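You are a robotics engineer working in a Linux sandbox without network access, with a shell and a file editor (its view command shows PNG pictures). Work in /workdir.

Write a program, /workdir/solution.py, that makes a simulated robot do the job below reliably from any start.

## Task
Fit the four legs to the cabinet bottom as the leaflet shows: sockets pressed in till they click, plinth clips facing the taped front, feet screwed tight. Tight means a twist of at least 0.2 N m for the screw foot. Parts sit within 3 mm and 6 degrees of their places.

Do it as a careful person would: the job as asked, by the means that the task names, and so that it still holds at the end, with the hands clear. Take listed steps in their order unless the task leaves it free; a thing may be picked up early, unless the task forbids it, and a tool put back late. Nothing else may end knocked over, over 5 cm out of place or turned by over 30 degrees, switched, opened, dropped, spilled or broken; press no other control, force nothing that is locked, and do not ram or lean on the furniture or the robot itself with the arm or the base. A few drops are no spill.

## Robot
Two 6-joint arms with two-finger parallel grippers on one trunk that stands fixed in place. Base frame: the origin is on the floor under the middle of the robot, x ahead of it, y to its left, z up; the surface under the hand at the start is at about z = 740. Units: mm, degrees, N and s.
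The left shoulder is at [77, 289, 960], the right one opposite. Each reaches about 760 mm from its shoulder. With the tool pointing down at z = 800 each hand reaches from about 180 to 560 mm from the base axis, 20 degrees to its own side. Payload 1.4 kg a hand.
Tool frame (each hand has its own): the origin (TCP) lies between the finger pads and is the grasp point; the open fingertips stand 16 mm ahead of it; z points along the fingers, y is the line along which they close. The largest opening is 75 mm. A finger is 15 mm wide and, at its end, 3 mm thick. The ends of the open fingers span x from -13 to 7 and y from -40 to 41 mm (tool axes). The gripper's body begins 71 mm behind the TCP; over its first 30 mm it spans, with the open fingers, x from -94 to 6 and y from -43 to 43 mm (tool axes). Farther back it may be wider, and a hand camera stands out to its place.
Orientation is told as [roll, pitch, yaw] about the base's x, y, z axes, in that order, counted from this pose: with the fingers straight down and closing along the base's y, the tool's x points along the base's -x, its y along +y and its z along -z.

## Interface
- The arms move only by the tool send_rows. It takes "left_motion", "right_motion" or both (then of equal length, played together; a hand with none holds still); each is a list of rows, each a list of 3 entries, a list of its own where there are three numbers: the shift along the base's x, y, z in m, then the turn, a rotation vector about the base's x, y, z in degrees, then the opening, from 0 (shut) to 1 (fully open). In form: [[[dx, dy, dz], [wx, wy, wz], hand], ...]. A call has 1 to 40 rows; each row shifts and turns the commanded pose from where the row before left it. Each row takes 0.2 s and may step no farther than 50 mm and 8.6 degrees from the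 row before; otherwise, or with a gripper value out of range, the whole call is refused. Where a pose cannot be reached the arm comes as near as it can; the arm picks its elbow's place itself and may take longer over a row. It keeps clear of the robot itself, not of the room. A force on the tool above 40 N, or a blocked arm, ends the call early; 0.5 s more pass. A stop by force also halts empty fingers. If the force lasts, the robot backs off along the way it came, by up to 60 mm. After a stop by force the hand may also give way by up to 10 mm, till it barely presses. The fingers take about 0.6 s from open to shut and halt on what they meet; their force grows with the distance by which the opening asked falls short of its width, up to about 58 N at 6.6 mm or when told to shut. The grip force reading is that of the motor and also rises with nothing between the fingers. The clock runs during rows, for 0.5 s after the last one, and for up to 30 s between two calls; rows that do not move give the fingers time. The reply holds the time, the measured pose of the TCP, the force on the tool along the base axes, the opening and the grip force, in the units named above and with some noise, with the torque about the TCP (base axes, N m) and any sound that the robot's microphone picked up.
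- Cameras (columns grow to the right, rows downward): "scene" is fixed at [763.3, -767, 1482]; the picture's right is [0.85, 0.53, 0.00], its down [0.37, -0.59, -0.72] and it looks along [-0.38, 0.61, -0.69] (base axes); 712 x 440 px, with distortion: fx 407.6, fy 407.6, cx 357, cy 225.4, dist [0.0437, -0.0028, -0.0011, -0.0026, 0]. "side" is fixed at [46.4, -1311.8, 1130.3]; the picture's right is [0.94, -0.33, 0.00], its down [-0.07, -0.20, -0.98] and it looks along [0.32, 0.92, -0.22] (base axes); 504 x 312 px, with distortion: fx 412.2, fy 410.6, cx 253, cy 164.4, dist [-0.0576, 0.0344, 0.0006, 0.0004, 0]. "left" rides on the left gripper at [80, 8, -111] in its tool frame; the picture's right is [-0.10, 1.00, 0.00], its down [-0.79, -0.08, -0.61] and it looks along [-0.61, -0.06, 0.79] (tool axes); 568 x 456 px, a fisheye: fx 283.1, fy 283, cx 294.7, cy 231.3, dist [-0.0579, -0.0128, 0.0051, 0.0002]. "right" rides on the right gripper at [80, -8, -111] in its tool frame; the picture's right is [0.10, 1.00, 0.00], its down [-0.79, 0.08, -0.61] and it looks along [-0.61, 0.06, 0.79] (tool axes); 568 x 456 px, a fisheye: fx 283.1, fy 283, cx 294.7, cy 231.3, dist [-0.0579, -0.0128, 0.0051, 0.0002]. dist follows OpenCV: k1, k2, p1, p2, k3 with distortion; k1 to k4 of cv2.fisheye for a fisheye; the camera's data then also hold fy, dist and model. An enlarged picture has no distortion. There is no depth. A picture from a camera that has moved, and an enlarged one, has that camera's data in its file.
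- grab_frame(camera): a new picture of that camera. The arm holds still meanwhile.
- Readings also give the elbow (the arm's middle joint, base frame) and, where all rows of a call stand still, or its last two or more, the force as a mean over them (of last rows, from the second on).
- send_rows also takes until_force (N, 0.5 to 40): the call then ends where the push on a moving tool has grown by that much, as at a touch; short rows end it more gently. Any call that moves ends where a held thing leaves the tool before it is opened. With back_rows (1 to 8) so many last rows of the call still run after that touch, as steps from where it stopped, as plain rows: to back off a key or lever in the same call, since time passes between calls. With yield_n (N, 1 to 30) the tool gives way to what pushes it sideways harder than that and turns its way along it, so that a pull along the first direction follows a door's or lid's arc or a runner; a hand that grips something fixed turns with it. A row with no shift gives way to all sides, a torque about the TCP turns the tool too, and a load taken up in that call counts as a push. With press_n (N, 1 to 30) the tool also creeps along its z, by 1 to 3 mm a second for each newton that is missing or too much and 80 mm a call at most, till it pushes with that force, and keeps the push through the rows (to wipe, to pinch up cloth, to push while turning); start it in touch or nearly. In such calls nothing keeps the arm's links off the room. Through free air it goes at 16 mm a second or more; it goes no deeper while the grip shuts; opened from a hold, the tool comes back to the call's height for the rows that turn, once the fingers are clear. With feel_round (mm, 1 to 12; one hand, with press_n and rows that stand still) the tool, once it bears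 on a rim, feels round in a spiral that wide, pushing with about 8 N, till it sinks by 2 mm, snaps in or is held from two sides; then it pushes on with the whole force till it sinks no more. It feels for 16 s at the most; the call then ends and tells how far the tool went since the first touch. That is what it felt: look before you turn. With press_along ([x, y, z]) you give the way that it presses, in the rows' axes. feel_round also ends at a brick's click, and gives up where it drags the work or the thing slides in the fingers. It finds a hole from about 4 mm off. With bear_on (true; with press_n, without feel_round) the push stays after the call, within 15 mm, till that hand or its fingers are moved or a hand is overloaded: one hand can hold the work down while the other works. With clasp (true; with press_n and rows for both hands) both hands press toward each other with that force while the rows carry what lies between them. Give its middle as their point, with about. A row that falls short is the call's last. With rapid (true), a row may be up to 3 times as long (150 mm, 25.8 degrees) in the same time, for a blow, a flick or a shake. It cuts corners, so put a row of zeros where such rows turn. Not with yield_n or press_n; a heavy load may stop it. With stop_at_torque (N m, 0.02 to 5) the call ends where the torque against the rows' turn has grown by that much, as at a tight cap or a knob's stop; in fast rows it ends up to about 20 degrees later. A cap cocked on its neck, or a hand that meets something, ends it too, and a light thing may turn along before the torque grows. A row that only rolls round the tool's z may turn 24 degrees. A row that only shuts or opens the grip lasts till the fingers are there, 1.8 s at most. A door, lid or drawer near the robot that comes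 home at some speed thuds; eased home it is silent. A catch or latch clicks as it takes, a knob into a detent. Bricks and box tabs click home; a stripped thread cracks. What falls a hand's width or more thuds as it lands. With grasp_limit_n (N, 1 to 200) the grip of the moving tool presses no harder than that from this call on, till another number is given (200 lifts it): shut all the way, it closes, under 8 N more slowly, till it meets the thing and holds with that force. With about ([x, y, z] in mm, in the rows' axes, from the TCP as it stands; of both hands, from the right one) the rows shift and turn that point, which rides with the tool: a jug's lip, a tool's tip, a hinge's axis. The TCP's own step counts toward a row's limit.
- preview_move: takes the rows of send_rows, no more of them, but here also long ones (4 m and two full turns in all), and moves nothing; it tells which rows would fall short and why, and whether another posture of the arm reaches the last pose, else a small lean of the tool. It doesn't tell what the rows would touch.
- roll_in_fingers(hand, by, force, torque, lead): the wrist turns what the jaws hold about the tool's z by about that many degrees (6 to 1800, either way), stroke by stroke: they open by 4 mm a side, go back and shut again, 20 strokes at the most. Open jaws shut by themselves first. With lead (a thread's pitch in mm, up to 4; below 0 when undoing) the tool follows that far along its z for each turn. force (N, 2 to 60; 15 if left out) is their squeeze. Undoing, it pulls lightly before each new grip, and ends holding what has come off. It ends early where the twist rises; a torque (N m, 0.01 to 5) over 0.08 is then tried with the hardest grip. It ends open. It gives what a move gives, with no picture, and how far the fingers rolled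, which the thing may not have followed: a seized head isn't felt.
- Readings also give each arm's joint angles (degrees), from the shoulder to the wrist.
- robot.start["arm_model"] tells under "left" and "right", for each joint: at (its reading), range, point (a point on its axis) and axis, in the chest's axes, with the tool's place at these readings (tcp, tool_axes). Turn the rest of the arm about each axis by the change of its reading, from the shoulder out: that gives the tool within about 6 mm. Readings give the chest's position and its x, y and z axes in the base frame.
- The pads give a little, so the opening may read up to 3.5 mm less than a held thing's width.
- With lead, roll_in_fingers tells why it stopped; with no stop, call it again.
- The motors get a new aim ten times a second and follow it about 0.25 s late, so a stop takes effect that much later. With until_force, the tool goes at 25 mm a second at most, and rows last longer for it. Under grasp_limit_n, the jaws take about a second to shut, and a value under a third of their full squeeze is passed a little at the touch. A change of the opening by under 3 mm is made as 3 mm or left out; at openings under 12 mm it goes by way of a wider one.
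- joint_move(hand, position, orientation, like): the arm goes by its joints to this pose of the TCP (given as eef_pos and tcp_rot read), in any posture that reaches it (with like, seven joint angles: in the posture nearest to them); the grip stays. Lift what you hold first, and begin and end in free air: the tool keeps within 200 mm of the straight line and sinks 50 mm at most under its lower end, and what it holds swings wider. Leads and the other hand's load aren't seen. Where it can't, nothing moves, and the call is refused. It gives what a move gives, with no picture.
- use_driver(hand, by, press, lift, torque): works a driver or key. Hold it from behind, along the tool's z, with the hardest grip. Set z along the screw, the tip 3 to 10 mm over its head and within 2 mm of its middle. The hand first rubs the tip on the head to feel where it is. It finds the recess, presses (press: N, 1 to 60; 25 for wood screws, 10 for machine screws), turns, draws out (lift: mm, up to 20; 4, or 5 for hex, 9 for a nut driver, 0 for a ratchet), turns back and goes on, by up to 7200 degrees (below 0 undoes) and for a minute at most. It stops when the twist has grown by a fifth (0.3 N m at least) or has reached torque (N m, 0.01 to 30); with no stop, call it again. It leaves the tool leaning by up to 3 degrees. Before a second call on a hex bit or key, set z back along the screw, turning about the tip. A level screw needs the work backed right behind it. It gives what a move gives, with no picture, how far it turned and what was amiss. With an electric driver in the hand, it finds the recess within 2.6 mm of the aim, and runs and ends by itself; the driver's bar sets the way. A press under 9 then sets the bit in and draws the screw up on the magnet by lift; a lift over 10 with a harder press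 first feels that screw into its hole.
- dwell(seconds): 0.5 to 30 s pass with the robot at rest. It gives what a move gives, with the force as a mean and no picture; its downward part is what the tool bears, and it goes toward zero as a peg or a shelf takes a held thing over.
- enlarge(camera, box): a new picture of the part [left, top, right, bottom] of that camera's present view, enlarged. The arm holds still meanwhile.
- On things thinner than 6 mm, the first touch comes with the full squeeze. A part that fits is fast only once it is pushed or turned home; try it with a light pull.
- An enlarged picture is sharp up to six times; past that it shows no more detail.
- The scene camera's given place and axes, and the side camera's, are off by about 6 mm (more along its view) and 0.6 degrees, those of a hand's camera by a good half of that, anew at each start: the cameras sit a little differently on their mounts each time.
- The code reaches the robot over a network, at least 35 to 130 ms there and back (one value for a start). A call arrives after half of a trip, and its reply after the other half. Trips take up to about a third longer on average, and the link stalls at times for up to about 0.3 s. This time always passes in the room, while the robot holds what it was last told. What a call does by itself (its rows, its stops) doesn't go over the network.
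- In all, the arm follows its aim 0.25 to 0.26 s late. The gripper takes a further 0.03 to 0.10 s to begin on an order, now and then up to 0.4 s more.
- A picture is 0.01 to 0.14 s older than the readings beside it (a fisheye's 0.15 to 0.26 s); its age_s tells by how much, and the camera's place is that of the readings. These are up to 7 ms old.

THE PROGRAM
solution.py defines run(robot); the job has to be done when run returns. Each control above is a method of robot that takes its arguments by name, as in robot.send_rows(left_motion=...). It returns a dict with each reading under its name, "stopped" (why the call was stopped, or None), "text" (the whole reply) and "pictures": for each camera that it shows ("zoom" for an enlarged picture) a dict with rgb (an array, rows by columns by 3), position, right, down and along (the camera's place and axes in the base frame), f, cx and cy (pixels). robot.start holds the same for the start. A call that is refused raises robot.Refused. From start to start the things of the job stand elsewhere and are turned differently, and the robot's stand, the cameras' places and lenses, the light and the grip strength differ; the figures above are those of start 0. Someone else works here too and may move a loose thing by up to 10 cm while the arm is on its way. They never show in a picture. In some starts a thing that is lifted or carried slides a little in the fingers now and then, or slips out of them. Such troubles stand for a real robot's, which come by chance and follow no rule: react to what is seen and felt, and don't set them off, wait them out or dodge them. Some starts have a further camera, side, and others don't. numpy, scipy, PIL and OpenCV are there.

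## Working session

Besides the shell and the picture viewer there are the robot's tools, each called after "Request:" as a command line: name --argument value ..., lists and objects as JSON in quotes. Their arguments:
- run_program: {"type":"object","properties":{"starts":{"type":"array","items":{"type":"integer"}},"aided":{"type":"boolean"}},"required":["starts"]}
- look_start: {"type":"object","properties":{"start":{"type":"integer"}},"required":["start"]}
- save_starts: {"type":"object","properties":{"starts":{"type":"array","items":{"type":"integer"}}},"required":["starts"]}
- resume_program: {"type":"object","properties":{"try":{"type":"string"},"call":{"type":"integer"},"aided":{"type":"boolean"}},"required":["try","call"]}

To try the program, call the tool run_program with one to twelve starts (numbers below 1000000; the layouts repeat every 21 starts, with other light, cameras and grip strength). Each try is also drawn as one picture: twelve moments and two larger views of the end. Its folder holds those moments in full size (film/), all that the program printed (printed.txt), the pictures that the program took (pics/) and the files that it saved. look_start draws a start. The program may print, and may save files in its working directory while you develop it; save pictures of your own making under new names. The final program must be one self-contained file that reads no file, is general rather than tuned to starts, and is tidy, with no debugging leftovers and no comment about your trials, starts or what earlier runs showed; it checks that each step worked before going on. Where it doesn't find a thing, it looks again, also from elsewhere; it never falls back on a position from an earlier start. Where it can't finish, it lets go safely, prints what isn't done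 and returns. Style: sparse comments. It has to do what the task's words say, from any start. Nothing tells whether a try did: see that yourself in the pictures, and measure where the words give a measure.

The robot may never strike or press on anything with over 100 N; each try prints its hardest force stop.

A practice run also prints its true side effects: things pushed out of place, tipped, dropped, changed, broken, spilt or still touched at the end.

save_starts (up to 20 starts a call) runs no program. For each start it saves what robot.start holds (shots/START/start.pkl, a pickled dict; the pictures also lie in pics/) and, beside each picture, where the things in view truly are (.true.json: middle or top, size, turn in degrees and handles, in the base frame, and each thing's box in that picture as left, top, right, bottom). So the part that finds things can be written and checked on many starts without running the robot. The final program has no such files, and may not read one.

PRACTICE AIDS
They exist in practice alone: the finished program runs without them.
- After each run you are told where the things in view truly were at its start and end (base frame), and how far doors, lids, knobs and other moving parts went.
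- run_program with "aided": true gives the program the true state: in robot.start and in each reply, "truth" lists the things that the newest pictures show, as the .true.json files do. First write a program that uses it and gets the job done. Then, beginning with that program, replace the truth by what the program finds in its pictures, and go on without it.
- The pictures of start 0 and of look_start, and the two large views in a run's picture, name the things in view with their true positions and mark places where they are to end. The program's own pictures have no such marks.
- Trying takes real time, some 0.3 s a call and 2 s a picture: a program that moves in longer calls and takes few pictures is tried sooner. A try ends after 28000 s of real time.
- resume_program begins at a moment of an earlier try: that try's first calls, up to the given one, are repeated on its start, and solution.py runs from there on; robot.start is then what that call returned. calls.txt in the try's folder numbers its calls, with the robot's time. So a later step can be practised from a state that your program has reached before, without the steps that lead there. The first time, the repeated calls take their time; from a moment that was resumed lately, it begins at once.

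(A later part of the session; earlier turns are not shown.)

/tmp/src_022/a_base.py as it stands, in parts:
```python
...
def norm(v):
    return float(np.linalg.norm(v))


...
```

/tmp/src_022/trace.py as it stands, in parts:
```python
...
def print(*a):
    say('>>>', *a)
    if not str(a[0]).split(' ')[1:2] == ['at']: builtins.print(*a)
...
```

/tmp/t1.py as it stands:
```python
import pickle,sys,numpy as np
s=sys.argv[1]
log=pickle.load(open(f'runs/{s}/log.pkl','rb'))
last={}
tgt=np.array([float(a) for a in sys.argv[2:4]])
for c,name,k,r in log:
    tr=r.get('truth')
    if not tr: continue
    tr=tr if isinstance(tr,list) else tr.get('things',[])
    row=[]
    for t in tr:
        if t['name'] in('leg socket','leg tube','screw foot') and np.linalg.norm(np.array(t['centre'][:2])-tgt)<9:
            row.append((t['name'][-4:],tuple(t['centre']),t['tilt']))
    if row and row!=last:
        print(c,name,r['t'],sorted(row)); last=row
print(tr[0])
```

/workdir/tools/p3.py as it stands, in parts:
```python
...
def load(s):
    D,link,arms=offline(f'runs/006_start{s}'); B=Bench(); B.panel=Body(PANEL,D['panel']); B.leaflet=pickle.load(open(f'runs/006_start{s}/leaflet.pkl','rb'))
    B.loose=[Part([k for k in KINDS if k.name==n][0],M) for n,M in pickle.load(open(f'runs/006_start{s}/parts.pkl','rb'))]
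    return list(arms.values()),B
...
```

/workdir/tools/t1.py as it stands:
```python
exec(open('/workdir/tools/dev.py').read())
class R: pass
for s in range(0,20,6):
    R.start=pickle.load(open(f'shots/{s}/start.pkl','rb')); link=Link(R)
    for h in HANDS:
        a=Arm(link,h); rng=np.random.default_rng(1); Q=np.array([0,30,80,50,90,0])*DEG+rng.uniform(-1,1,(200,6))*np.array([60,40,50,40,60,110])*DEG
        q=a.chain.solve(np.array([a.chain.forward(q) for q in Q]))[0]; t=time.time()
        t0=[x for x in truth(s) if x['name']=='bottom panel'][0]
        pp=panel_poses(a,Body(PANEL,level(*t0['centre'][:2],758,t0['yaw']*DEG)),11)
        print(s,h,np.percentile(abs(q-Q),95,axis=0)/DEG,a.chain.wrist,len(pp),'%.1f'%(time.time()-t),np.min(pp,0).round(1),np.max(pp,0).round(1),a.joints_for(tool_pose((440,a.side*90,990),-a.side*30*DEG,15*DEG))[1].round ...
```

```bash
cd /workdir && for s in 21 22 29 31; do echo "== $s"; grep -B9 ' tight ' runs/022_start$s/dev.txt | grep -v 'stopped in row\|release' | cut -c1-110; done
```

```text
== 21
 407  878    turn 1 [-0.  -0.9] F[-1.5 -0.6  3.6] T0.40 w56.6
 408  879    turn 1 [-0.  -0.8] F[0.  0.6 3. ] T0.41 w56.6
 409  880    turn 1 [-0.  -0.9] F[-0.7  0.2  3.3] T0.37 w56.6
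 410  882    turn 1 [ 0.  -0.8] F[0.  0.1 3.1] T0.41 w56.6
 411  883    turn 1 [-0.  -0.6] F[ 1.9 -0.6  4.6] T0.41 w56.6
 412  884    turn 1 [-0.3 -0.5] F[-6.1  1.3  4. ] T0.45 w56.6
 413  885    turn 1 [ 0.2 -0.7] F[-2.5 -0.1  2.5] T0.36 w56.6
 414  886    turn 1 [ 0.  -0.4] F[ 1.8 -1.4  4.1] T0.41 w56.6
 415  889  tight True 0.1
--
 461 1063  squeeze True F[-2.   0.6 -1. ] T-0.02 w56.0
 462 1068    turn 48 [  0.7 -24.7] F[-5.2 -2.5 -2.3] T0.30 w56.0
 463 1069    turn 1 [-1.2 -1.2] F[-0.9 -1.1  2.4] T0.62 w56.0
 464 1070    turn 1 [-0.1 -0.7] F[-1.2 -1.3  3. ] T0.78 w56.0
 465 1071    turn 1 [ 0.3 -0.6] F[-1.8 -0.6  2.2] T0.86 w56.0
 466 1073    turn 1 [ 0.1 -0.4] F[ 0.6 -1.   3.1] T0.90 w56.0
 467 1074    turn 1 [ 0.3 -0.2] F[ 0.7 -0.4  2.9] T0.91 w56.0
 468 1077  tight True 0.1
--
 515 1255    turn 1 [-0.1 -2.2] F[ 1.3 -0.1  3. ] T0.37 w55.4
 516 1256    turn 1 [ 0.3 -2.2] F[-0.4  1.2  4.2] T0.37 w55.4
 517 1257    turn 1 [ 0.1 -1.9] F[-1.1  0.2  2.3] T0.36 w55.4
 518 1258    turn 1 [-0.  -1.9] F[-1.2  0.4  2.8] T0.33 w55.4
 519 1260    turn 1 [-0.  -1.3] F[1.6 0.4 4.5] T0.47 w55.4
 520 1261    turn 1 [-0.  -0.6] F[ 1.8 -0.6  3.6] T0.61 w55.4
 521 1262    turn 1 [-0.1 -0.5] F[1.  0.  2.8] T0.66 w55.4
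 522 1263    turn 1 [-0.1 -0.3] F[1.3 0.4 3.3] T0.71 w55.4
 523 1266  tight True 0.0
--
 564 1424    turn 1 [ 0.1 -2. ] F[-2.6 -2.1  2.6] T0.36 w55.4
 565 1425    turn 1 [-0.  -1.8] F[-1.2 -0.4  3.2] T0.37 w55.4
 566 1427    turn 1 [-0.  -1.8] F[-0.6 -0.4  2.6] T0.37 w55.4
 567 1428    turn 1 [-0.  -1.8] F[2.3 1.2 3.9] T0.40 w55.4
 568 1429    turn 1 [ 0.1 -1.4] F[1.2 1.6 3.2] T0.35 w55.4
 569 1430    turn 1 [ 0. -1.] F[1.2 2.2 3.6] T0.54 w55.4
 570 1431    turn 1 [ 0.2 -0.4] F[1.3 1.4 2.7] T0.55 w55.4
 571 1432    turn 1 [-0.1 -0.3] F[1.  2.7 4.4] T0.57 w55.4
 572 1436  tight True 0.2
== 22
 293  660    turn 1 [-0.3 -1.7] F[ 3.  -1.1  1.1] T0.35 w55.1
 294  661    turn 1 [ 0.5 -1.1] F[ 5.4 -4.2  0.5] T0.43 w55.1
 295  662    turn 1 [-0.4 -0.9] F[-1.3 -0.8  2.5] T0.40 w55.1
 296  663    turn 1 [ 0.  -0.5] F[-1.   0.4  2. ] T0.36 w55.1
 297  664    turn 1 [ 0.  -0.7] F[-2.9  0.7  2.7] T0.42 w55.1
 298  666    turn 1 [ 0.1 -0.6] F[-1.6  1.   3.3] T0.42 w55.1
 299  667    turn 1 [ 0.2 -0.6] F[-1.7  0.4  1.8] T0.41 w55.1
 300  668    turn 1 [ 0.1 -0.1] F[-0.7 -0.1  2.9] T0.46 w55.1
 301  671  tight True 0.2
--
 352  851    turn 1 [ 0.1 -1.2] F[0.4 0.2 3.5] T0.39 w56.4
 353  852    turn 1 [-0.  -1.2] F[-2.1 -0.5  4.2] T0.40 w56.4
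 354  853    turn 1 [ 0.1 -1. ] F[-0.6 -2.2  3.7] T0.44 w56.4
 355  854    turn 1 [ 0.1 -1. ] F[-0.2 -0.7  3.1] T0.43 w56.4
 356  856    turn 1 [-0.  -0.7] F[-1.6 -0.6  3.5] T0.45 w56.4
 357  857    turn 1 [-0.1 -0.8] F[-0.9 -0.2  4.3] T0.44 w56.4
 358  858    turn 1 [-0.2 -0.8] F[-0.6 -0.6  3.6] T0.42 w56.4
 359  859    turn 1 [ 0.1 -0.2] F[1.2 0.6 5. ] T0.46 w56.4
 360  862  tight True 0.2
--
 404 1038    turn 1 [-0.  -1.9] F[ 1.  -0.9  3. ] T0.41 w56.4
 405 1039    turn 1 [-0.  -1.8] F[ 2.3 -1.8  4.1] T0.36 w56.4
 406 1040    turn 1 [-0.  -1.9] F[ 0.9 -0.5  2.4] T0.40 w56.4
 407 1042    turn 1 [ 0.1 -1.7] F[0.8 0.6 3.1] T0.37 w56.4
 408 1043    turn 1 [-0.  -1.5] F[-0.6  1.   2.7] T0.38 w56.4
 409 1044    turn 1 [-0.  -1.1] F[0.5 0.3 2.4] T0.45 w56.4
 410 1045    turn 1 [ 0.1 -0.5] F[0.1 0.4 2.8] T0.52 w56.4
 411 1046    turn 1 [-0.1 -0.3] F[-0.7 -0.1  1.9] T0.62 w56.1
 412 1050  tight True 0.2
--
 446 1190    turn 28 [ -1.1 -79.9] F[ 0.6 -0.8  3.6] T0.10 w55.8
 447 1198    turn 31 [   0.4 -170.2] F[ 1.   0.3 -0.2] T-0.01 w56.4
 447 1198  squeeze True F[ 1.   0.3 -0.2] T-0.01 w56.4
 448 1213    turn 64 [  -1.2 -111.1] F[-1.6 -0.9 -0.1] T0.31 w56.4
 449 1215    turn 1 [-0.8 -1.6] F[-2.  -0.7  3.1] T0.64 w56.4
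 450 1216    turn 1 [-0.  -0.8] F[-0.4 -1.4  2.9] T0.75 w56.4
 451 1217    turn 1 [-0.  -0.4] F[1.1 0.7 3.3] T0.85 w56.4
 452 1220  tight True 0.0
== 29
 342  747    turn 1 [ 0.4 -0.6] F[5.7 3.4 3.3] T0.39 w56.5
 343  749    turn 1 [-0.4 -0.5] F[1.1 1.6 3.4] T0.36 w56.5
 344  750    turn 1 [-0.  -0.6] F[0.7 0.  2.9] T0.43 w56.5
 345  751    turn 1 [ 0.  -0.6] F[ 1.4 -0.8  3.1] T0.30 w56.5
 346  752    turn 1 [ 0.1 -0.6] F[ 0.1 -0.9  4. ] T0.40 w56.5
 347  754    turn 1 [-0.  -0.6] F[-0.5  0.5  4.3] T0.45 w56.5
 348  755    turn 1 [-0.1 -0.5] F[-0.9 -1.2  4. ] T0.43 w56.5
 349  756    turn 1 [ 0.1 -0.3] F[-1.7 -1.2  3.2] T0.49 w56.5
 350  759  tight True 0.1
--
 413  966    turn 1 [ 0.  -0.8] F[-1.7 -0.5  3.3] T0.42 w56.2
 414  967    turn 1 [-0.  -0.5] F[-0.8  0.2  4.5] T0.44 w56.2
 415  968    turn 1 [ 0.  -0.6] F[-1.6 -0.2  4.7] T0.44 w55.8
 416  969    turn 1 [ 0.  -0.6] F[-2.2  0.3  4.4] T0.42 w55.8
 417  970    turn 1 [-0.  -0.7] F[-1.5 -0.6  3.3] T0.41 w55.8
 418  972    turn 1 [-0.  -0.7] F[-2.8 -0.6  3.7] T0.46 w55.8
 419  973    turn 1 [-0.  -0.7] F[-2.1 -0.4  4. ] T0.43 w55.8
 420  974    turn 1 [-0.  -0.4] F[-1.4 -0.2  2.7] T0.46 w55.8
 421  977  tight True 0.2
--
 458 1128    turn 31 [  -1.  -169.8] F[ 1.4  1.2 -0.3] T0.00 w55.8
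 458 1128  squeeze True F[ 1.4  1.2 -0.3] T0.00 w55.8
 459 1140    turn 64 [ -1. -81.] F[-1.  -0.2  0.6] T0.17 w55.8
 460 1141    turn 1 [-0.7 -2.5] F[2.9 1.2 3.7] T0.35 w55.8
 461 1142    turn 1 [-0.  -1.8] F[-1.2  0.7  2.7] T0.52 w55.8
 462 1144    turn 1 [ 0.3 -1. ] F[5.1 2.6 3.7] T0.65 w55.8
 463 1145    turn 1 [-0.1 -0. ] F[-2.8 -1.9  2.9] T0.84 w55.4
 464 1148  tight True 0.3
--
 505 1315    turn 1 [ 0.  -2.3] F[-1.1  1.5  2.8] T0.32 w55.1
 506 1316    turn 1 [ 0.1 -2. ] F[-0.8  1.7  3.4] T0.34 w55.1
 507 1317    turn 1 [-0.  -2.1] F[-0.8 -0.2  3.4] T0.37 w55.1
 508 1319    turn 1 [ 0.1 -2.1] F[-1.6 -0.1  2.9] T0.35 w55.1
 509 1320    turn 1 [-0.1 -2.1] F[0.1 1.5 3.8] T0.40 w55.1
 510 1321    turn 1 [ 0. -1.] F[ 0.  -0.2  3.7] T0.50 w55.1
 511 1322    turn 1 [ 0.1 -0.8] F[0.2 1.2 2.3] T0.58 w55.1
 512 1324    turn 1 [ 0.1 -0.2] F[-0.7 -0.9  5.4] T0.66 w55.1
 513 1327  tight True 0.3
== 31
 336  733    turn 1 [ 0.1 -0.9] F[-0.6 -0.1  2.3] T0.43 w55.0
 337  734    turn 1 [-0.  -1.1] F[-0.1 -0.9  1.5] T0.43 w55.0
 338  735    turn 1 [ 0.1 -1. ] F[-1.3 -0.2  2.1] T0.40 w55.0
 339  737    turn 1 [-0.1 -1.1] F[-0.5 -0.9  1.3] T0.41 w55.0
 340  738    turn 1 [-0.1 -1.3] F[-1.5 -1.1  1.7] T0.42 w55.0
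 341  739    turn 1 [ 0. -1.] F[-1.6 -1.2  1.1] T0.47 w55.0
 342  740    turn 1 [-0.1 -0.4] F[-0.5 -1.1  2.2] T0.49 w55.0
 343  741    turn 1 [ 0.  -0.2] F[-2.2 -1.2  1.9] T0.57 w55.0
 344  744  tight True 0.3
--
 402  934    turn 1 [-0.  -0.6] F[ 0.1 -0.2  2.2] T0.39 w56.4
 403  935    turn 1 [ 0.1 -0.8] F[0.5 0.1 1.8] T0.39 w56.4
 404  936    turn 1 [-0.  -0.7] F[-0.5 -0.2  1.1] T0.35 w56.4
 405  938    turn 1 [-0.1 -0.6] F[-0.7  0.1  1.8] T0.42 w56.4
 406  939    turn 1 [ 0.1 -0.6] F[-0.4  0.7  1.3] T0.40 w56.4
 407  940    turn 1 [-0.  -0.7] F[-0.3  0.1  2.7] T0.39 w56.4
 408  941    turn 1 [ 0.1 -0.6] F[ 1.5 -0.8  3. ] T0.42 w56.4
 409  942    turn 1 [ 0.1 -0.4] F[ 1.2 -1.   2.8] T0.49 w56.4
 410  946  tight True 0.2
--
 450 1106    turn 32 [   1.2 -170.1] F[1.5 0.8 0.1] T-0.03 w56.5
 450 1106  squeeze True F[1.5 0.8 0.1] T-0.03 w56.5
 451 1118    turn 64 [ -0.8 -84.2] F[ 0.4 -1.4 -0.8] T0.24 w56.5
 452 1119    turn 1 [-0.7 -2.3] F[-0.3  0.6  1.9] T0.44 w56.5
 453 1120    turn 1 [ 0.  -1.6] F[1.2 1.6 3.3] T0.64 w56.5
 454 1121    turn 1 [-0.1 -0.7] F[-0.3  0.3  3.4] T0.94 w56.5
 455 1122    turn 1 [0.1 0.1] F[0.8 0.4 2.9] T0.94 w56.5
 456 1126  tight True 0.0
--
 496 1298    turn 1 [-0.1 -2.2] F[0.8 0.4 3.1] T0.34 w56.0
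 497 1300    turn 1 [ 0.1 -2. ] F[0.7 2.6 4.4] T0.41 w56.0
 498 1301    turn 1 [ 0.3 -2. ] F[4.8 7.7 4.5] T0.37 w56.0
 499 1302    turn 1 [-0.1 -2.2] F[3.3 3.7 5.7] T0.36 w56.0
 500 1303    turn 1 [-0.1 -1.5] F[1.  1.2 4.7] T0.48 w56.0
 501 1304    turn 1 [-0.  -0.6] F[-1.6 -2.4  2.9] T0.57 w56.0
 502 1306    turn 1 [-0.1 -0.5] F[-1.3 -2.1  2.4] T0.59 w56.0
 503 1307    turn 1 [ 0.5 -0.4] F[4.5 6.1 4. ] T0.72 w55.9
 504 1310  tight True 0.2
```

```bash
cd /workdir && grep -B32 -m1 ' tight ' runs/022_start21/dev.txt | grep -v 'stopped in row\|release' | cut -c1-110; grep -B22 -m1 ' tight ' runs/022_start22/dev.txt | grep -v 'stopped in row\|release' | cut -c1-110;  grep -B26 -m1 ' tight ' runs/022_start29/dev.txt | grep -v 'stopped in row\|release' | cut -c1-110; grep -B22 ' tight ' runs/022_start21/dev.txt | grep -v 'stopped in row\|release' | cut -c1-110 | tail -42
```

```text
 386  828  squeeze True F[ 2.2 -1.1  1.3] T0.02 w56.6
 387  830    turn 7 [ -0.9 -48.7] F[ 3.4 -1.4  2.2] T0.09 w56.6
 388  840    turn 25 [ -1.  -71.3] F[-2.3 -0.5  1.9] T0.04 w56.6
 389  846    turn 23 [ -0.  120.1] F[-2.1  2.3  0.5] T0.01 w56.6
 389  846  squeeze True F[-2.1  2.3  0.5] T0.01 w56.6
 390  858    turn 41 [ -0.8 -88.3] F[ 2.1  0.2 -0.1] T0.04 w56.6
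 391  859    turn 1 [-1.  -2.7] F[0.  0.  3.3] T0.18 w56.6
 392  860    turn 1 [-0.2 -2.3] F[-1.9 -1.   3.5] T0.20 w56.6
 393  862    turn 1 [ 0.1 -2.2] F[-1.7  1.1  2.9] T0.19 w56.6
 394  863    turn 1 [-0.4 -1.9] F[-1.1  0.4  2.9] T0.23 w56.6
 395  864    turn 1 [-0.1 -1.6] F[0.2 0.  5.4] T0.26 w56.6
 396  865    turn 1 [-0.1 -1.4] F[-0.2  1.4  4.5] T0.31 w56.6
 397  866    turn 1 [ 0.1 -1.2] F[-0.9  0.2  3.5] T0.32 w56.6
 398  867    turn 1 [ 0.1 -0.9] F[-0.9 -0.6  4.4] T0.31 w56.6
 399  869    turn 1 [-0.2 -1. ] F[-0.3 -0.2  4.7] T0.32 w56.6
 400  870    turn 1 [ 0.1 -1. ] F[0.  0.2 3.5] T0.36 w56.6
 401  871    turn 1 [ 0.  -0.8] F[-1.3 -0.4  3.8] T0.38 w56.6
 402  872    turn 1 [ 0.1 -0.8] F[0.5 0.6 4.5] T0.37 w56.6
 403  873    turn 1 [ 0.  -0.8] F[-0.1 -0.6  4.5] T0.42 w56.6
 404  874    turn 1 [ 0.  -0.7] F[-0.5 -0.3  2.9] T0.38 w56.6
 405  876    turn 1 [ 0.  -0.6] F[-1.5 -0.7  2.4] T0.41 w56.6
 406  877    turn 1 [ 0.  -0.8] F[-1.6  0.3  4.4] T0.40 w56.6
 407  878    turn 1 [-0.  -0.9] F[-1.5 -0.6  3.6] T0.40 w56.6
 408  879    turn 1 [-0.  -0.8] F[0.  0.6 3. ] T0.41 w56.6
 409  880    turn 1 [-0.  -0.9] F[-0.7  0.2  3.3] T0.37 w56.6
 410  882    turn 1 [ 0.  -0.8] F[0.  0.1 3.1] T0.41 w56.6
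 411  883    turn 1 [-0.  -0.6] F[ 1.9 -0.6  4.6] T0.41 w56.6
 412  884    turn 1 [-0.3 -0.5] F[-6.1  1.3  4. ] T0.45 w56.6
 413  885    turn 1 [ 0.2 -0.7] F[-2.5 -0.1  2.5] T0.36 w56.6
 414  886    turn 1 [ 0.  -0.4] F[ 1.8 -1.4  4.1] T0.41 w56.6
 415  889  tight True 0.1
 283  627  squeeze True F[ 1.4 -1.4  1.2] T-0.02 w56.1
 284  635    turn 39 [ -1.8 -62.6] F[-0.6  0.2 -0.6] T-0.01 w56.1
 285  636    turn 1 [-1.3 -2.6] F[ 1.2 -0.7  2.3] T0.06 w56.1
 286  637    turn 1 [-0.1 -2.3] F[ 0.5 -0.4  2.6] T0.08 w56.1
 287  639    turn 1 [-0.2 -2.1] F[0.2 1.9 3.4] T0.07 w56.1
 288  644    turn 16 [  0.2 -45.5] F[-2.4  0.8  2.8] T0.07 w56.1
 289  650    turn 22 [ -1.2 114.8] F[ 2.2 -2.4  1.5] T-0.04 w55.1
 289  650  squeeze True F[ 2.2 -2.4  1.5] T-0.04 w55.1
 290  656    turn 39 [ -1.  -36.6] F[-3.3  2.4 -0.6] T0.08 w55.1
 291  657    turn 1 [-1.6 -1.8] F[ 1.3 -2.   0.9] T0.33 w55.1
 292  658    turn 1 [ 0.1 -1.7] F[ 0.4 -0.8  1.4] T0.34 w55.1
 293  660    turn 1 [-0.3 -1.7] F[ 3.  -1.1  1.1] T0.35 w55.1
 294  661    turn 1 [ 0.5 -1.1] F[ 5.4 -4.2  0.5] T0.43 w55.1
 295  662    turn 1 [-0.4 -0.9] F[-1.3 -0.8  2.5] T0.40 w55.1
 296  663    turn 1 [ 0.  -0.5] F[-1.   0.4  2. ] T0.36 w55.1
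 297  664    turn 1 [ 0.  -0.7] F[-2.9  0.7  2.7] T0.42 w55.1
 298  666    turn 1 [ 0.1 -0.6] F[-1.6  1.   3.3] T0.42 w55.1
 299  667    turn 1 [ 0.2 -0.6] F[-1.7  0.4  1.8] T0.41 w55.1
 300  668    turn 1 [ 0.1 -0.1] F[-0.7 -0.1  2.9] T0.46 w55.1
 301  671  tight True 0.2
 325  727    turn 1 [ 0.1 -1.2] F[-2.5  0.2  3.5] T0.28 w56.5
 326  728    turn 1 [ 0.1 -1.3] F[-1.3  0.5  4.1] T0.31 w56.5
 327  729    turn 1 [ 0.1 -1.1] F[1.  0.2 4.1] T0.29 w56.5
 328  730    turn 1 [-0.  -0.9] F[-0.4  0.7  4.1] T0.30 w56.5
 329  732    turn 1 [ 0.1 -1. ] F[-1.1 -0.5  3.4] T0.33 w56.5
 330  733    turn 1 [-0.2 -0.9] F[-1.   0.8  3.2] T0.36 w56.5
 331  734    turn 1 [-0.  -0.9] F[-1.2 -0.3  4.5] T0.36 w56.5
 332  735    turn 1 [-0.  -0.8] F[-1.5  0.2  3.3] T0.38 w56.5
 333  736    turn 1 [ 0.  -0.7] F[-1.7 -0.8  3.5] T0.39 w56.5
 334  738    turn 1 [-0. -1.] F[-0.6 -0.1  3.9] T0.34 w56.5
 335  739    turn 1 [-0.  -0.8] F[-2.1 -0.5  3.7] T0.35 w56.5
 336  740    turn 1 [ 0.2 -0.9] F[-1.3 -0.5  4.4] T0.37 w56.5
 337  741    turn 1 [-0.1 -0.8] F[-1.  -1.   3.3] T0.37 w56.5
 338  742    turn 1 [-0.  -0.6] F[-0.8 -1.2  4.1] T0.34 w56.5
 339  744    turn 1 [ 0.2 -0.7] F[ 0.3 -0.2  4. ] T0.37 w56.5
 340  745    turn 1 [-0.  -0.7] F[0.  0.1 3.8] T0.35 w56.5
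 341  746    turn 1 [ 0.1 -0.7] F[-1.9 -0.6  3.4] T0.34 w56.5
 342  747    turn 1 [ 0.4 -0.6] F[5.7 3.4 3.3] T0.39 w56.5
 343  749    turn 1 [-0.4 -0.5] F[1.1 1.6 3.4] T0.36 w56.5
 344  750    turn 1 [-0.  -0.6] F[0.7 0.  2.9] T0.43 w56.5
 345  751    turn 1 [ 0.  -0.6] F[ 1.4 -0.8  3.1] T0.30 w56.5
 346  752    turn 1 [ 0.1 -0.6] F[ 0.1 -0.9  4. ] T0.40 w56.5
 347  754    turn 1 [-0.  -0.6] F[-0.5  0.5  4.3] T0.45 w56.5
 348  755    turn 1 [-0.1 -0.5] F[-0.9 -1.2  4. ] T0.43 w56.5
 349  756    turn 1 [ 0.1 -0.3] F[-1.7 -1.2  3.2] T0.49 w56.5
 350  759  tight True 0.1
 505 1197  squeeze True F[-0.7  1.7  0. ] T0.01 w56.6
 506 1202    turn 24 [ -2.6 176.1] F[ 0.8 -0.3  2.8] T0.04 w56.6
 507 1204    turn 3 [-0.2 -6.1] F[ 0.1 -1.   3.8] T0.06 w56.6
 508 1212    turn 31 [   0.1 -170.1] F[ 1.6 -0.6 -0.7] T-0.04 w55.7
 508 1212  squeeze True F[ 1.6 -0.6 -0.7] T-0.04 w55.7
 510 1234    turn 64 [ -2.8 169.9] F[ 0.5 -0.3  2.1] T0.06 w55.7
 511 1241    turn 31 [   1.6 -169.9] F[0.4 0.  0.5] T0.02 w55.4
 511 1241  squeeze True F[0.4 0.  0.5] T0.02 w55.4
 512 1251    turn 64 [ -0.8 -72.4] F[ 0.1 -0.9 -0.1] T0.09 w55.4
 513 1252    turn 1 [-0.5 -2.6] F[-1.5  0.6  4. ] T0.24 w55.4
 514 1254    turn 1 [-0.1 -2.3] F[ 0.2 -0.6  2.7] T0.33 w55.4
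 515 1255    turn 1 [-0.1 -2.2] F[ 1.3 -0.1  3. ] T0.37 w55.4
 516 1256    turn 1 [ 0.3 -2.2] F[-0.4  1.2  4.2] T0.37 w55.4
 517 1257    turn 1 [ 0.1 -1.9] F[-1.1  0.2  2.3] T0.36 w55.4
 518 1258    turn 1 [-0.  -1.9] F[-1.2  0.4  2.8] T0.33 w55.4
 519 1260    turn 1 [-0.  -1.3] F[1.6 0.4 4.5] T0.47 w55.4
 520 1261    turn 1 [-0.  -0.6] F[ 1.8 -0.6  3.6] T0.61 w55.4
 521 1262    turn 1 [-0.1 -0.5] F[1.  0.  2.8] T0.66 w55.4
 522 1263    turn 1 [-0.1 -0.3] F[1.3 0.4 3.3] T0.71 w55.4
 523 1266  tight True 0.0
--
 554 1378    turn 26 [ -2.3 170. ] F[0.2 0.3 1.8] T0.07 w56.6
 555 1386    turn 31 [   1.2 -170. ] F[2.  0.3 0.2] T0.04 w56.0
 555 1386  squeeze True F[2.  0.3 0.2] T0.04 w56.0
 556 1390    turn 16 [  -1.6 -109.3] F[1.  1.6 2.7] T0.08 w55.7
 557 1401    turn 28 [ -0.8 -80.6] F[2.1 1.1 2.8] T0.08 w55.7
 558 1409    turn 32 [   0.5 -170.2] F[ 1.   0.8 -0.6] T-0.02 w55.4
 558 1409  squeeze True F[ 1.   0.8 -0.6] T-0.02 w55.4
 559 1418    turn 64 [ -0.5 -67.7] F[5.4 4.7 0.9] T0.02 w55.4
 560 1420    turn 1 [-1.  -2.7] F[-2.9 -0.2  2.6] T0.19 w55.4
 561 1421    turn 1 [-0.  -2.3] F[-2.1  0.7  3.1] T0.30 w55.4
 562 1422    turn 1 [-0.  -2.4] F[-2.  -1.8  2.5] T0.29 w55.4
 563 1423    turn 1 [-0. -2.] F[-2.8 -1.3  2.8] T0.32 w55.4
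 564 1424    turn 1 [ 0.1 -2. ] F[-2.6 -2.1  2.6] T0.36 w55.4
 565 1425    turn 1 [-0.  -1.8] F[-1.2 -0.4  3.2] T0.37 w55.4
 566 1427    turn 1 [-0.  -1.8] F[-0.6 -0.4  2.6] T0.37 w55.4
 567 1428    turn 1 [-0.  -1.8] F[2.3 1.2 3.9] T0.40 w55.4
 568 1429    turn 1 [ 0.1 -1.4] F[1.2 1.6 3.2] T0.35 w55.4
 569 1430    turn 1 [ 0. -1.] F[1.2 2.2 3.6] T0.54 w55.4
 570 1431    turn 1 [ 0.2 -0.4] F[1.3 1.4 2.7] T0.55 w55.4
 571 1432    turn 1 [-0.1 -0.3] F[1.  2.7 4.4] T0.57 w55.4
 572 1436  tight True 0.2
```

```bash
cd /workdir && cat > /tmp/t2.py <<'E'
import pickle,sys,glob,numpy as np
for d in sorted(glob.glob('runs/%s_start*'%sys.argv[1])):
    try: log=pickle.load(open(d+'/log.pkl','rb'))
    except Exception as e: continue
    out={}
    for c,name,k,r in log:
        tr=r.get('truth')
        if not tr: continue
        tr=tr if isinstance(tr,list) else tr.get('things',[])
        P=[t for t in tr if t['name']=='bottom panel']
        for s in [t for t in tr if t['name']=='leg socket' and t['centre'][2]<769]:
            near=lambda n:[t for t in tr if t['name']==n and np.linalg.norm(np.array(t['centre'][:2])-s['centre'][:2])<8]
            f,t=near('screw foot'),near('leg tube')
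            if f and t and f[0]['centre'][2]<865:
                key=(round(s['centre'][0]/90),round(s['centre'][1]/90))
                key=next((q for q in out if np.linalg.norm(np.array(q)-s['centre'][:2])<30),tuple(s['centre'][:2]))
                out[key]='x%d z%d t%d%d%d d(%d %d)'%(s['centre'][0],s['centre'][2],s['tilt'],t[0]['tilt'],f[0]['tilt'],*(np.array(f[0]['centre'][:2])-s['centre'][:2]))
    print(d[5:],' | '.join(out.values()))
E
python3 /tmp/t2.py 022; python3 /tmp/t2.py 018
```

```text
022_start21 x553 z767 t000 d(-1 0) | x534 z767 t000 d(-1 0) | x369 z767 t000 d(1 0) | x351 z767 t000 d(0 0)
022_start22 x573 z767 t000 d(0 0) | x558 z767 t000 d(0 0) | x365 z767 t000 d(0 1) | x351 z767 t000 d(0 0)
022_start23 x615 z767 t000 d(0 0) | x589 z767 t000 d(0 1) | x433 z767 t000 d(0 0) | x407 z767 t000 d(0 1)
022_start26 x618 z768 t111 d(-2 1) | x567 z767 t000 d(0 0) | x418 z767 t000 d(0 0) | x367 z767 t111 d(0 1)
022_start29 x595 z767 t000 d(0 0) | x567 z767 t000 d(-1 0) | x413 z767 t000 d(0 0) | x384 z767 t000 d(0 0)
022_start30 x637 z768 t000 d(-1 1) | x597 z767 t000 d(0 0) | x434 z767 t000 d(0 1) | x394 z767 t111 d(0 1)
022_start31 x545 z767 t000 d(0 0) | x527 z767 t000 d(0 0) | x338 z767 t000 d(0 0) | x320 z767 t000 d(0 0)
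022_start32 x610 z767 t000 d(0 0) | x599 z767 t111 d(-1 0) | x402 z767 t000 d(1 0) | x392 z767 t000 d(0 0)
022_start33 x600 z767 t000 d(0 0) | x573 z768 t111 d(0 2) | x394 z767 t000 d(0 0) | x368 z767 t000 d(0 0)
022_start35 x481 z767 t000 d(1 0) | x480 z767 t000 d(0 0) | x274 z767 t000 d(-1 0) | x272 z767 t000 d(0 0)
022_start37 x598 z767 t000 d(-1 1) | x572 z767 t111 d(1 0) | x392 z767 t000 d(0 0) | x366 z767 t000 d(0 0)
022_start40 x516 z767 t000 d(-1 0) | x510 z767 t000 d(0 0) | x332 z767 t000 d(1 0) | x326 z767 t000 d(0 0)
018_start21 
018_start24 x584 z767 t000 d(0 1) | x556 z767 t000 d(0 0) | x379 z767 t000 d(0 0) | x351 z768 t222 d(0 4)
018_start25 x570 z767 t000 d(0 1) | x544 z767 t000 d(0 0) | x365 z767 t000 d(-1 0) | x338 z767 t000 d(0 0)
018_start27 x583 z767 t111 d(-2 0) | x568 z767 t000 d(0 0) | x375 z767 t000 d(0 0) | x361 z767 t000 d(0 1)
018_start28 x645 z767 t000 d(0 0) | x637 z768 t111 d(0 2) | x438 z767 t000 d(-1 1) | x430 z767 t000 d(0 0)
018_start29 x588 z767 t000 d(1 1) | x552 z767 t000 d(0 0) | x407 z767 t000 d(0 0) | x371 z767 t000 d(0 -1)
018_start31 
018_start34 x657 z768 t111 d(0 1) | x612 z767 t000 d(0 -1) | x455 z767 t000 d(0 0) | x410 z767 t000 d(0 -1)
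018_start36 x634 z767 t111 d(-2 0) | x609 z767 t000 d(0 0) | x428 z767 t000 d(0 0) | x404 z767 t000 d(0 0)
018_start38 x644 z767 t000 d(0 0) | x633 z767 t000 d(0 0) | x437 z767 t000 d(-1 1) | x426 z767 t000 d(0 0)
018_start39 x637 z767 t111 d(1 0) | x628 z767 t111 d(-1 1) | x429 z767 t000 d(0 -1) | x421 z767 t000 d(0 -1)
018_start40 
```

```bash
cd /workdir && python3 /tmp/t1.py 018_start24 351 -130 | cut -c1-180 | tail -1; grep -n 'truly\|Not' runs/018_start24/printed.txt | head; cat > /tmp/t3.py <<'E'
import pickle,sys,glob,numpy as np
for d in sorted(glob.glob('runs/018_start*'))+sorted(glob.glob('runs/022_start*')):
    try: log=pickle.load(open(d+'/log.pkl','rb'))
    except Exception as e: continue
    st={}
    for c,name,k,r in log:
        tr=r.get('truth')
        if not tr: continue
        tr=tr if isinstance(tr,list) else tr.get('things',[])
        P=[t for t in tr if t['name']=='bottom panel'][0]
        for s in [t for t in tr if t['name']=='leg socket' and t['centre'][2]<769]:
            near=lambda n:[t for t in tr if t['name']==n and np.linalg.norm(np.array(t['centre'][:2])-s['centre'][:2])<8]
            f,t=near('screw foot'),near('leg tube')
            key=next((q for q in st if np.linalg.norm(np.array(q)-s['centre'][:2])<30),tuple(s['centre'][:2]))
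            v=(s['tilt'],s['centre'][2])
            if key in st and st[key]!=v and f:
                h='left' if 'left_motion' in k else 'right'
                print(d[5:],c,key,st[key],'->',v,'foot z',f[0]['centre'][2],'d',np.array(f[0]['centre'][:2])-s['centre'][:2],h[0],'T',r[h+'_ft_torque'][2],'F',r[h+'_ft_force'],'w',r[h+'_gripper_width'],len(k.get(h+'_motion',[])))
            st[key]=v
E
python3 /tmp/t3.py | cut -c1-190 > /tmp/t3.out; wc -l /tmp/t3.out; grep '018_start24' /tmp/t3.out; grep -v '018_start24' /tmp/t3.out | awk 'NR%3==0' | head -60
```

```text
{'name': 'bottom panel', 'centre': [468.0, 3.0, 749.0], 'size': [264.0, 300.0, 18.0], 'yaw': -81.0, 'tilt': 0, 'foot_top_z': [740.0, 758.0]}
138 /tmp/t3.out
018_start24 360 (584.0, -71.0) (0, 767.0) -> (1, 767.0) foot z 863.0 d [-1.  1.] r T 0.34 F [-1.5, -0.5, -1.3] w 56.4 40
018_start24 410 (584.0, -71.0) (1, 767.0) -> (0, 767.0) foot z 863.0 d [-1.  0.] l T 0.09 F [-0.5, -0.8, 0.5] w 55.8 40
018_start24 507 (351.0, 79.0) (1, 767.0) -> (0, 767.0) foot z 876.0 d [-1. -1.] r T 0.0 F [3.3, 1.9, 1.1] w 55.9 31
018_start24 526 (351.0, 79.0) (0, 767.0) -> (1, 767.0) foot z 862.0 d [0. 1.] r T 0.28 F [-0.2, -0.4, 3.6] w 55.0 3
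018_start24 533 (351.0, 79.0) (1, 767.0) -> (2, 767.0) foot z 863.0 d [0. 3.] r T 0.46 F [-1.4, -1.7, 4.3] w 55.0 3
018_start24 535 (351.0, 79.0) (2, 767.0) -> (2, 768.0) foot z 863.0 d [0. 3.] r T 0.53 F [-4.7, -7.2, 1.4] w 55.0 3
018_start25 292 (570.0, -94.0) (0, 767.0) -> (1, 767.0) foot z 863.0 d [-3.  1.] r T 0.43 F [-3.9, -1.7, -1.2] w 55.8 40
018_start25 397 (365.0, -125.0) (1, 767.0) -> (0, 767.0) foot z 862.0 d [-1.  0.] r T 0.53 F [-0.5, -0.4, 3.7] w 55.7 3
018_start27 298 (583.0, -59.0) (1, 767.0) -> (0, 767.0) foot z 867.0 d [1. 1.] r T 0.01 F [5.0, 3.8, 2.1] w 56.6 16
018_start27 304 (583.0, -59.0) (0, 767.0) -> (1, 767.0) foot z 865.0 d [-2.  3.] r T 0.06 F [3.2, 1.5, 0.9] w 55.7 7
018_start27 311 (583.0, -59.0) (1, 767.0) -> (0, 767.0) foot z 862.0 d [1. 1.] r T 0.33 F [-3.2, -3.5, 2.6] w 56.4 18
018_start27 479 (361.0, 107.0) (1, 767.0) -> (0, 767.0) foot z 862.0 d [0. 1.] l T 0.54 F [-0.1, 1.7, -0.2] w 56.4 3
018_start28 407 (638.0, 100.0) (1, 767.0) -> (0, 767.0) foot z 870.0 d [1. 0.] l T 0.07 F [-3.0, 0.0, 2.0] w 55.2 14
018_start28 412 (638.0, 100.0) (0, 767.0) -> (1, 767.0) foot z 868.0 d [-1.  2.] l T -0.02 F [-0.6, 1.0, 1.1] w 56.1 20
018_start28 420 (638.0, 100.0) (1, 767.0) -> (0, 767.0) foot z 864.0 d [ 0. -1.] l T 0.06 F [0.4, -0.1, 3.4] w 56.4 3
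018_start28 469 (638.0, 100.0) (2, 768.0) -> (1, 768.0) foot z 863.0 d [0. 3.] r T 0.03 F [2.5, 0.3, 2.3] w 55.8 26
018_start28 522 (430.0, 90.0) (0, 767.0) -> (1, 767.0) foot z 863.0 d [-1.  1.] l T 0.3 F [-1.8, 1.1, -0.1] w 55.0 40
018_start29 360 (566.0, 165.0) (0, 767.0) -> (1, 767.0) foot z 878.0 d [-2.  0.] l T 0.08 F [-1.2, -0.6, 2.2] w 56.2 8
018_start29 473 (596.0, -40.0) (1, 767.0) -> (0, 767.0) foot z 863.0 d [1. 1.] l T 0.05 F [1.0, -1.2, 3.3] w 56.5 26
018_start34 354 (658.0, 117.0) (0, 767.0) -> (2, 768.0) foot z 863.0 d [-1.  4.] l T 0.48 F [-0.5, 0.3, -1.0] w 56.2 32
018_start34 426 (616.0, -60.0) (0, 767.0) -> (1, 767.0) foot z 862.0 d [ 0. -2.] r T 0.26 F [-2.0, -0.3, 4.8] w 55.8 3
018_start36 339 (636.0, -80.0) (0, 767.0) -> (1, 767.0) foot z 862.0 d [0. 3.] r T 0.66 F [-5.6, -4.5, 2.8] w 56.7 13
018_start36 424 (611.0, 102.0) (0, 767.0) -> (1, 767.0) foot z 862.0 d [-1.  1.] l T 0.83 F [-0.9, -1.1, 2.2] w 56.4 3
018_start36 521 (405.0, 74.0) (1, 767.0) -> (0, 767.0) foot z 862.0 d [0. 1.] l T 0.36 F [-3.6, 0.6, 2.7] w 56.4 3
018_start38 488 (437.0, 108.0) (0, 767.0) -> (1, 767.0) foot z 862.0 d [-1.  2.] l T 0.49 F [1.8, -0.3, 3.4] w 55.4 3
018_start39 405 (629.0, -157.0) (0, 767.0) -> (1, 767.0) foot z 878.0 d [0. 1.] r T 0.02 F [-3.0, -1.1, -0.8] w 75.0 12
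018_start39 487 (429.0, 36.0) (0, 767.0) -> (1, 767.0) foot z 862.0 d [ 0. -1.] l T 0.23 F [2.5, -0.6, 4.7] w 56.6 3
022_start21 462 (536.0, -110.0) (0, 767.0) -> (1, 767.0) foot z 863.0 d [-3.  1.] r T 0.3 F [-5.2, -2.5, -2.3] w 56.0 40
022_start21 516 (369.0, 112.0) (0, 767.0) -> (1, 767.0) foot z 862.0 d [-1.  1.] l T 0.37 F [-0.4, 1.2, 4.2] w 55.4 3
022_start22 291 (572.0, 54.0) (1, 767.0) -> (0, 767.0) foot z 862.0 d [0. 2.] l T 0.33 F [1.3, -2.0, 0.9] w 55.1 3
022_start22 297 (572.0, 54.0) (0, 767.0) -> (1, 767.0) foot z 862.0 d [ 1. -2.] l T 0.42 F [-2.9, 0.7, 2.7] w 55.1 3
022_start22 300 (572.0, 54.0) (1, 767.0) -> (0, 767.0) foot z 862.0 d [ 1. -2.] l T 0.46 F [-0.7, -0.1, 2.9] w 55.1 3
022_start23 323 (589.0, -69.0) (0, 767.0) -> (1, 767.0) foot z 881.0 d [4. 3.] r T -0.02 F [2.9, 1.2, 2.0] w 55.5 5
022_start23 474 (407.0, -46.0) (1, 767.0) -> (0, 767.0) foot z 862.0 d [-1.  1.] r T 0.37 F [2.5, 1.2, 3.9] w 56.7 3
022_start26 334 (619.0, -5.0) (1, 768.0) -> (2, 768.0) foot z 863.0 d [-3.  2.] r T 0.82 F [-0.3, -1.2, 0.9] w 56.8 3
022_start26 493 (367.0, 113.0) (0, 767.0) -> (1, 767.0) foot z 862.0 d [0. 2.] l T 0.27 F [0.1, -0.4, 2.9] w 55.8 3
022_start29 421 (566.0, 166.0) (1, 767.0) -> (0, 767.0) foot z 862.0 d [0. 0.] l T -0.02 F [0.6, -1.1, -1.6] w 74.9 11
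022_start30 343 (638.0, 120.0) (1, 767.0) -> (2, 768.0) foot z 863.0 d [-1.  4.] l T 0.81 F [-0.9, -0.1, 1.6] w 56.1 3
022_start30 497 (394.0, -16.0) (0, 767.0) -> (1, 767.0) foot z 862.0 d [0. 1.] r T 0.54 F [1.3, 0.2, 4.3] w 56.5 3
022_start31 499 (320.0, 65.0) (0, 767.0) -> (1, 767.0) foot z 862.0 d [0. 0.] r T 0.36 F [3.3, 3.7, 5.7] w 56.0 3
022_start33 268 (600.0, -121.0) (0, 767.0) -> (1, 767.0) foot z 876.0 d [ 0. -1.] r T 0.08 F [-1.1, -1.0, 3.8] w 55.8 15
022_start33 274 (600.0, -121.0) (1, 767.0) -> (0, 767.0) foot z 872.0 d [-1.  0.] r T 0.07 F [-1.9, -1.8, 3.6] w 55.8 15
022_start33 394 (573.0, 60.0) (2, 768.0) -> (1, 768.0) foot z 863.0 d [-1.  2.] r T 0.03 F [1.7, 0.3, 1.8] w 55.1 26
022_start35 387 (485.0, 138.0) (0, 767.0) -> (1, 767.0) foot z 878.0 d [0. 1.] l T 0.04 F [-2.2, -0.7, 2.3] w 56.2 8
022_start37 276 (599.0, -77.0) (1, 767.0) -> (0, 767.0) foot z 875.0 d [1. 0.] r T 0.07 F [-3.0, -1.4, 2.4] w 56.5 14
022_start37 338 (573.0, 105.0) (1, 767.0) -> (0, 767.0) foot z 876.0 d [0. 2.] l T 0.08 F [-2.0, -1.5, 2.2] w 56.5 17
022_start37 342 (573.0, 105.0) (0, 767.0) -> (1, 767.0) foot z 873.0 d [0. 1.] l T 0.04 F [-1.9, -1.2, 1.0] w 56.2 17
022_start37 363 (573.0, 105.0) (0, 767.0) -> (1, 767.0) foot z 863.0 d [2. 2.] l T 0.38 F [0.0, -1.1, 1.3] w 55.3 17
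022_start40 319 (517.0, -111.0) (2, 767.0) -> (1, 767.0) foot z 863.0 d [-2.  0.] r T 0.47 F [0.4, -0.4, 4.6] w 56.0 3
022_start40 453 (517.0, -111.0) (1, 767.0) -> (0, 767.0) foot z 863.0 d [-1.  0.] l T 0.0 F [2.2, -1.5, 0.0] w 56.0 31
```

```bash
cd /workdir && python3 /tmp/t1.py 018_start24 351 79 | cut -c1-180 | tail -22; awk '$1>=515 && $1<=545' runs/018_start24/dev.txt | cut -c1-130
```

```text
133 send_rows 267.4 [('cket', (351.0, 79.0, 796.0), 0)]
 515 1352    turn 31 [   0.9 -175.5] F[-0.2  1.   1.3] T0.00 w56.1
 515 1352  squeeze True F[-0.2  1.   1.3] T0.00 w56.1
 516 1358    turn 24 [ -2.5 175.3] F[-2.1 -2.8  2.7] T0.06 w56.1
 517 1366    turn 31 [  -1.5 -175.4] F[0.1 1.1 0.8] T-0.02 w55.4
 517 1366  squeeze True F[0.1 1.1 0.8] T-0.02 w55.4
 518 1371    turn 19 [  -2.3 -141. ] F[-1.5 -0.9  2. ] T0.05 w55.4
 519 1375    turn 16 [ -0.5 -43.8] F[-2.1 -3.   1.7] T0.04 w55.4
 520 1383    turn 30 [   0.6 -175.1] F[-0.7 -1.4 -1.1] T-0.02 w55.0
 520 1383  squeeze True F[-0.7 -1.4 -1.1] T-0.02 w55.0
 521 1394    ! stopped in row 35 (right hand): the torque grew by the amount asked; the commanded pose is 
 521 1394    turn 63 [ -0.5 -98.9] F[3.1 3.4 0.6] T0.01 w55.0
 522 1395    turn 1 [-1.2 -2.9] F[ 0.9 -0.4  2.9] T0.18 w55.0
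 523 1396    turn 1 [ 0.2 -2.7] F[5.8 6.5 4.6] T0.26 w55.0
 524 1398    turn 1 [-0.4 -2.2] F[-1.3 -0.6  3.2] T0.25 w55.0
 525 1399    turn 1 [ 0.2 -2.2] F[-1.2 -0.5  3.9] T0.27 w55.0
 526 1400    turn 1 [ 0.2 -2.2] F[-0.2 -0.4  3.6] T0.28 w55.0
 527 1401    turn 1 [-0.2 -2.1] F[-2.3 -3.1  3.3] T0.31 w55.0
 528 1402    turn 1 [-0.2 -2.1] F[-3.1 -4.4  3.3] T0.33 w55.0
 529 1404    turn 1 [ 0.1 -2. ] F[-1.3 -4.3  3.9] T0.40 w55.0
 530 1405    turn 1 [ 0.1 -1.7] F[-3.1 -2.9  3. ] T0.35 w55.0
 531 1406    turn 1 [-0.  -1.7] F[-2.  -2.3  3.9] T0.41 w55.0
 532 1407    turn 1 [-0.  -1.8] F[-2.9 -3.   3.3] T0.39 w55.0
 533 1408    turn 1 [ 0.2 -1.4] F[-1.4 -1.7  4.3] T0.46 w55.0
 534 1409    turn 1 [ 0.2 -0.7] F[-0.8 -1.9  4.1] T0.51 w55.0
 535 1411    turn 1 [ 0.2 -0.5] F[-4.7 -7.2  1.4] T0.53 w55.0
 536 1412    turn 1 [ 0.2 -0.4] F[-2.7 -3.   2.7] T0.63 w55.0
 537 1413    turn 1 [ 0.  -0.2] F[ 1.4 -0.2  3.8] T0.60 w55.0
 537 1413  release None F[ 1.4 -0.2  3.8] T0.60 w55.0
 538 1416  tight True 0.2
 539 1416  fitted [-1.   4.9  2.  -2.4 -0.2 -4.8] 0.87 TRUE d[ 5.  23.6 -1. ] y49.0 t2
 540 1420 >>> All four legs are fitted.
 540 1420 END real 4288Traceback (most recent call last):
  File "/tmp/t1.py", line 15, in <module>
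    print(c,name,r['t'],sorted(row)); last=row
                 ~^^^^^
KeyError: 't'
```

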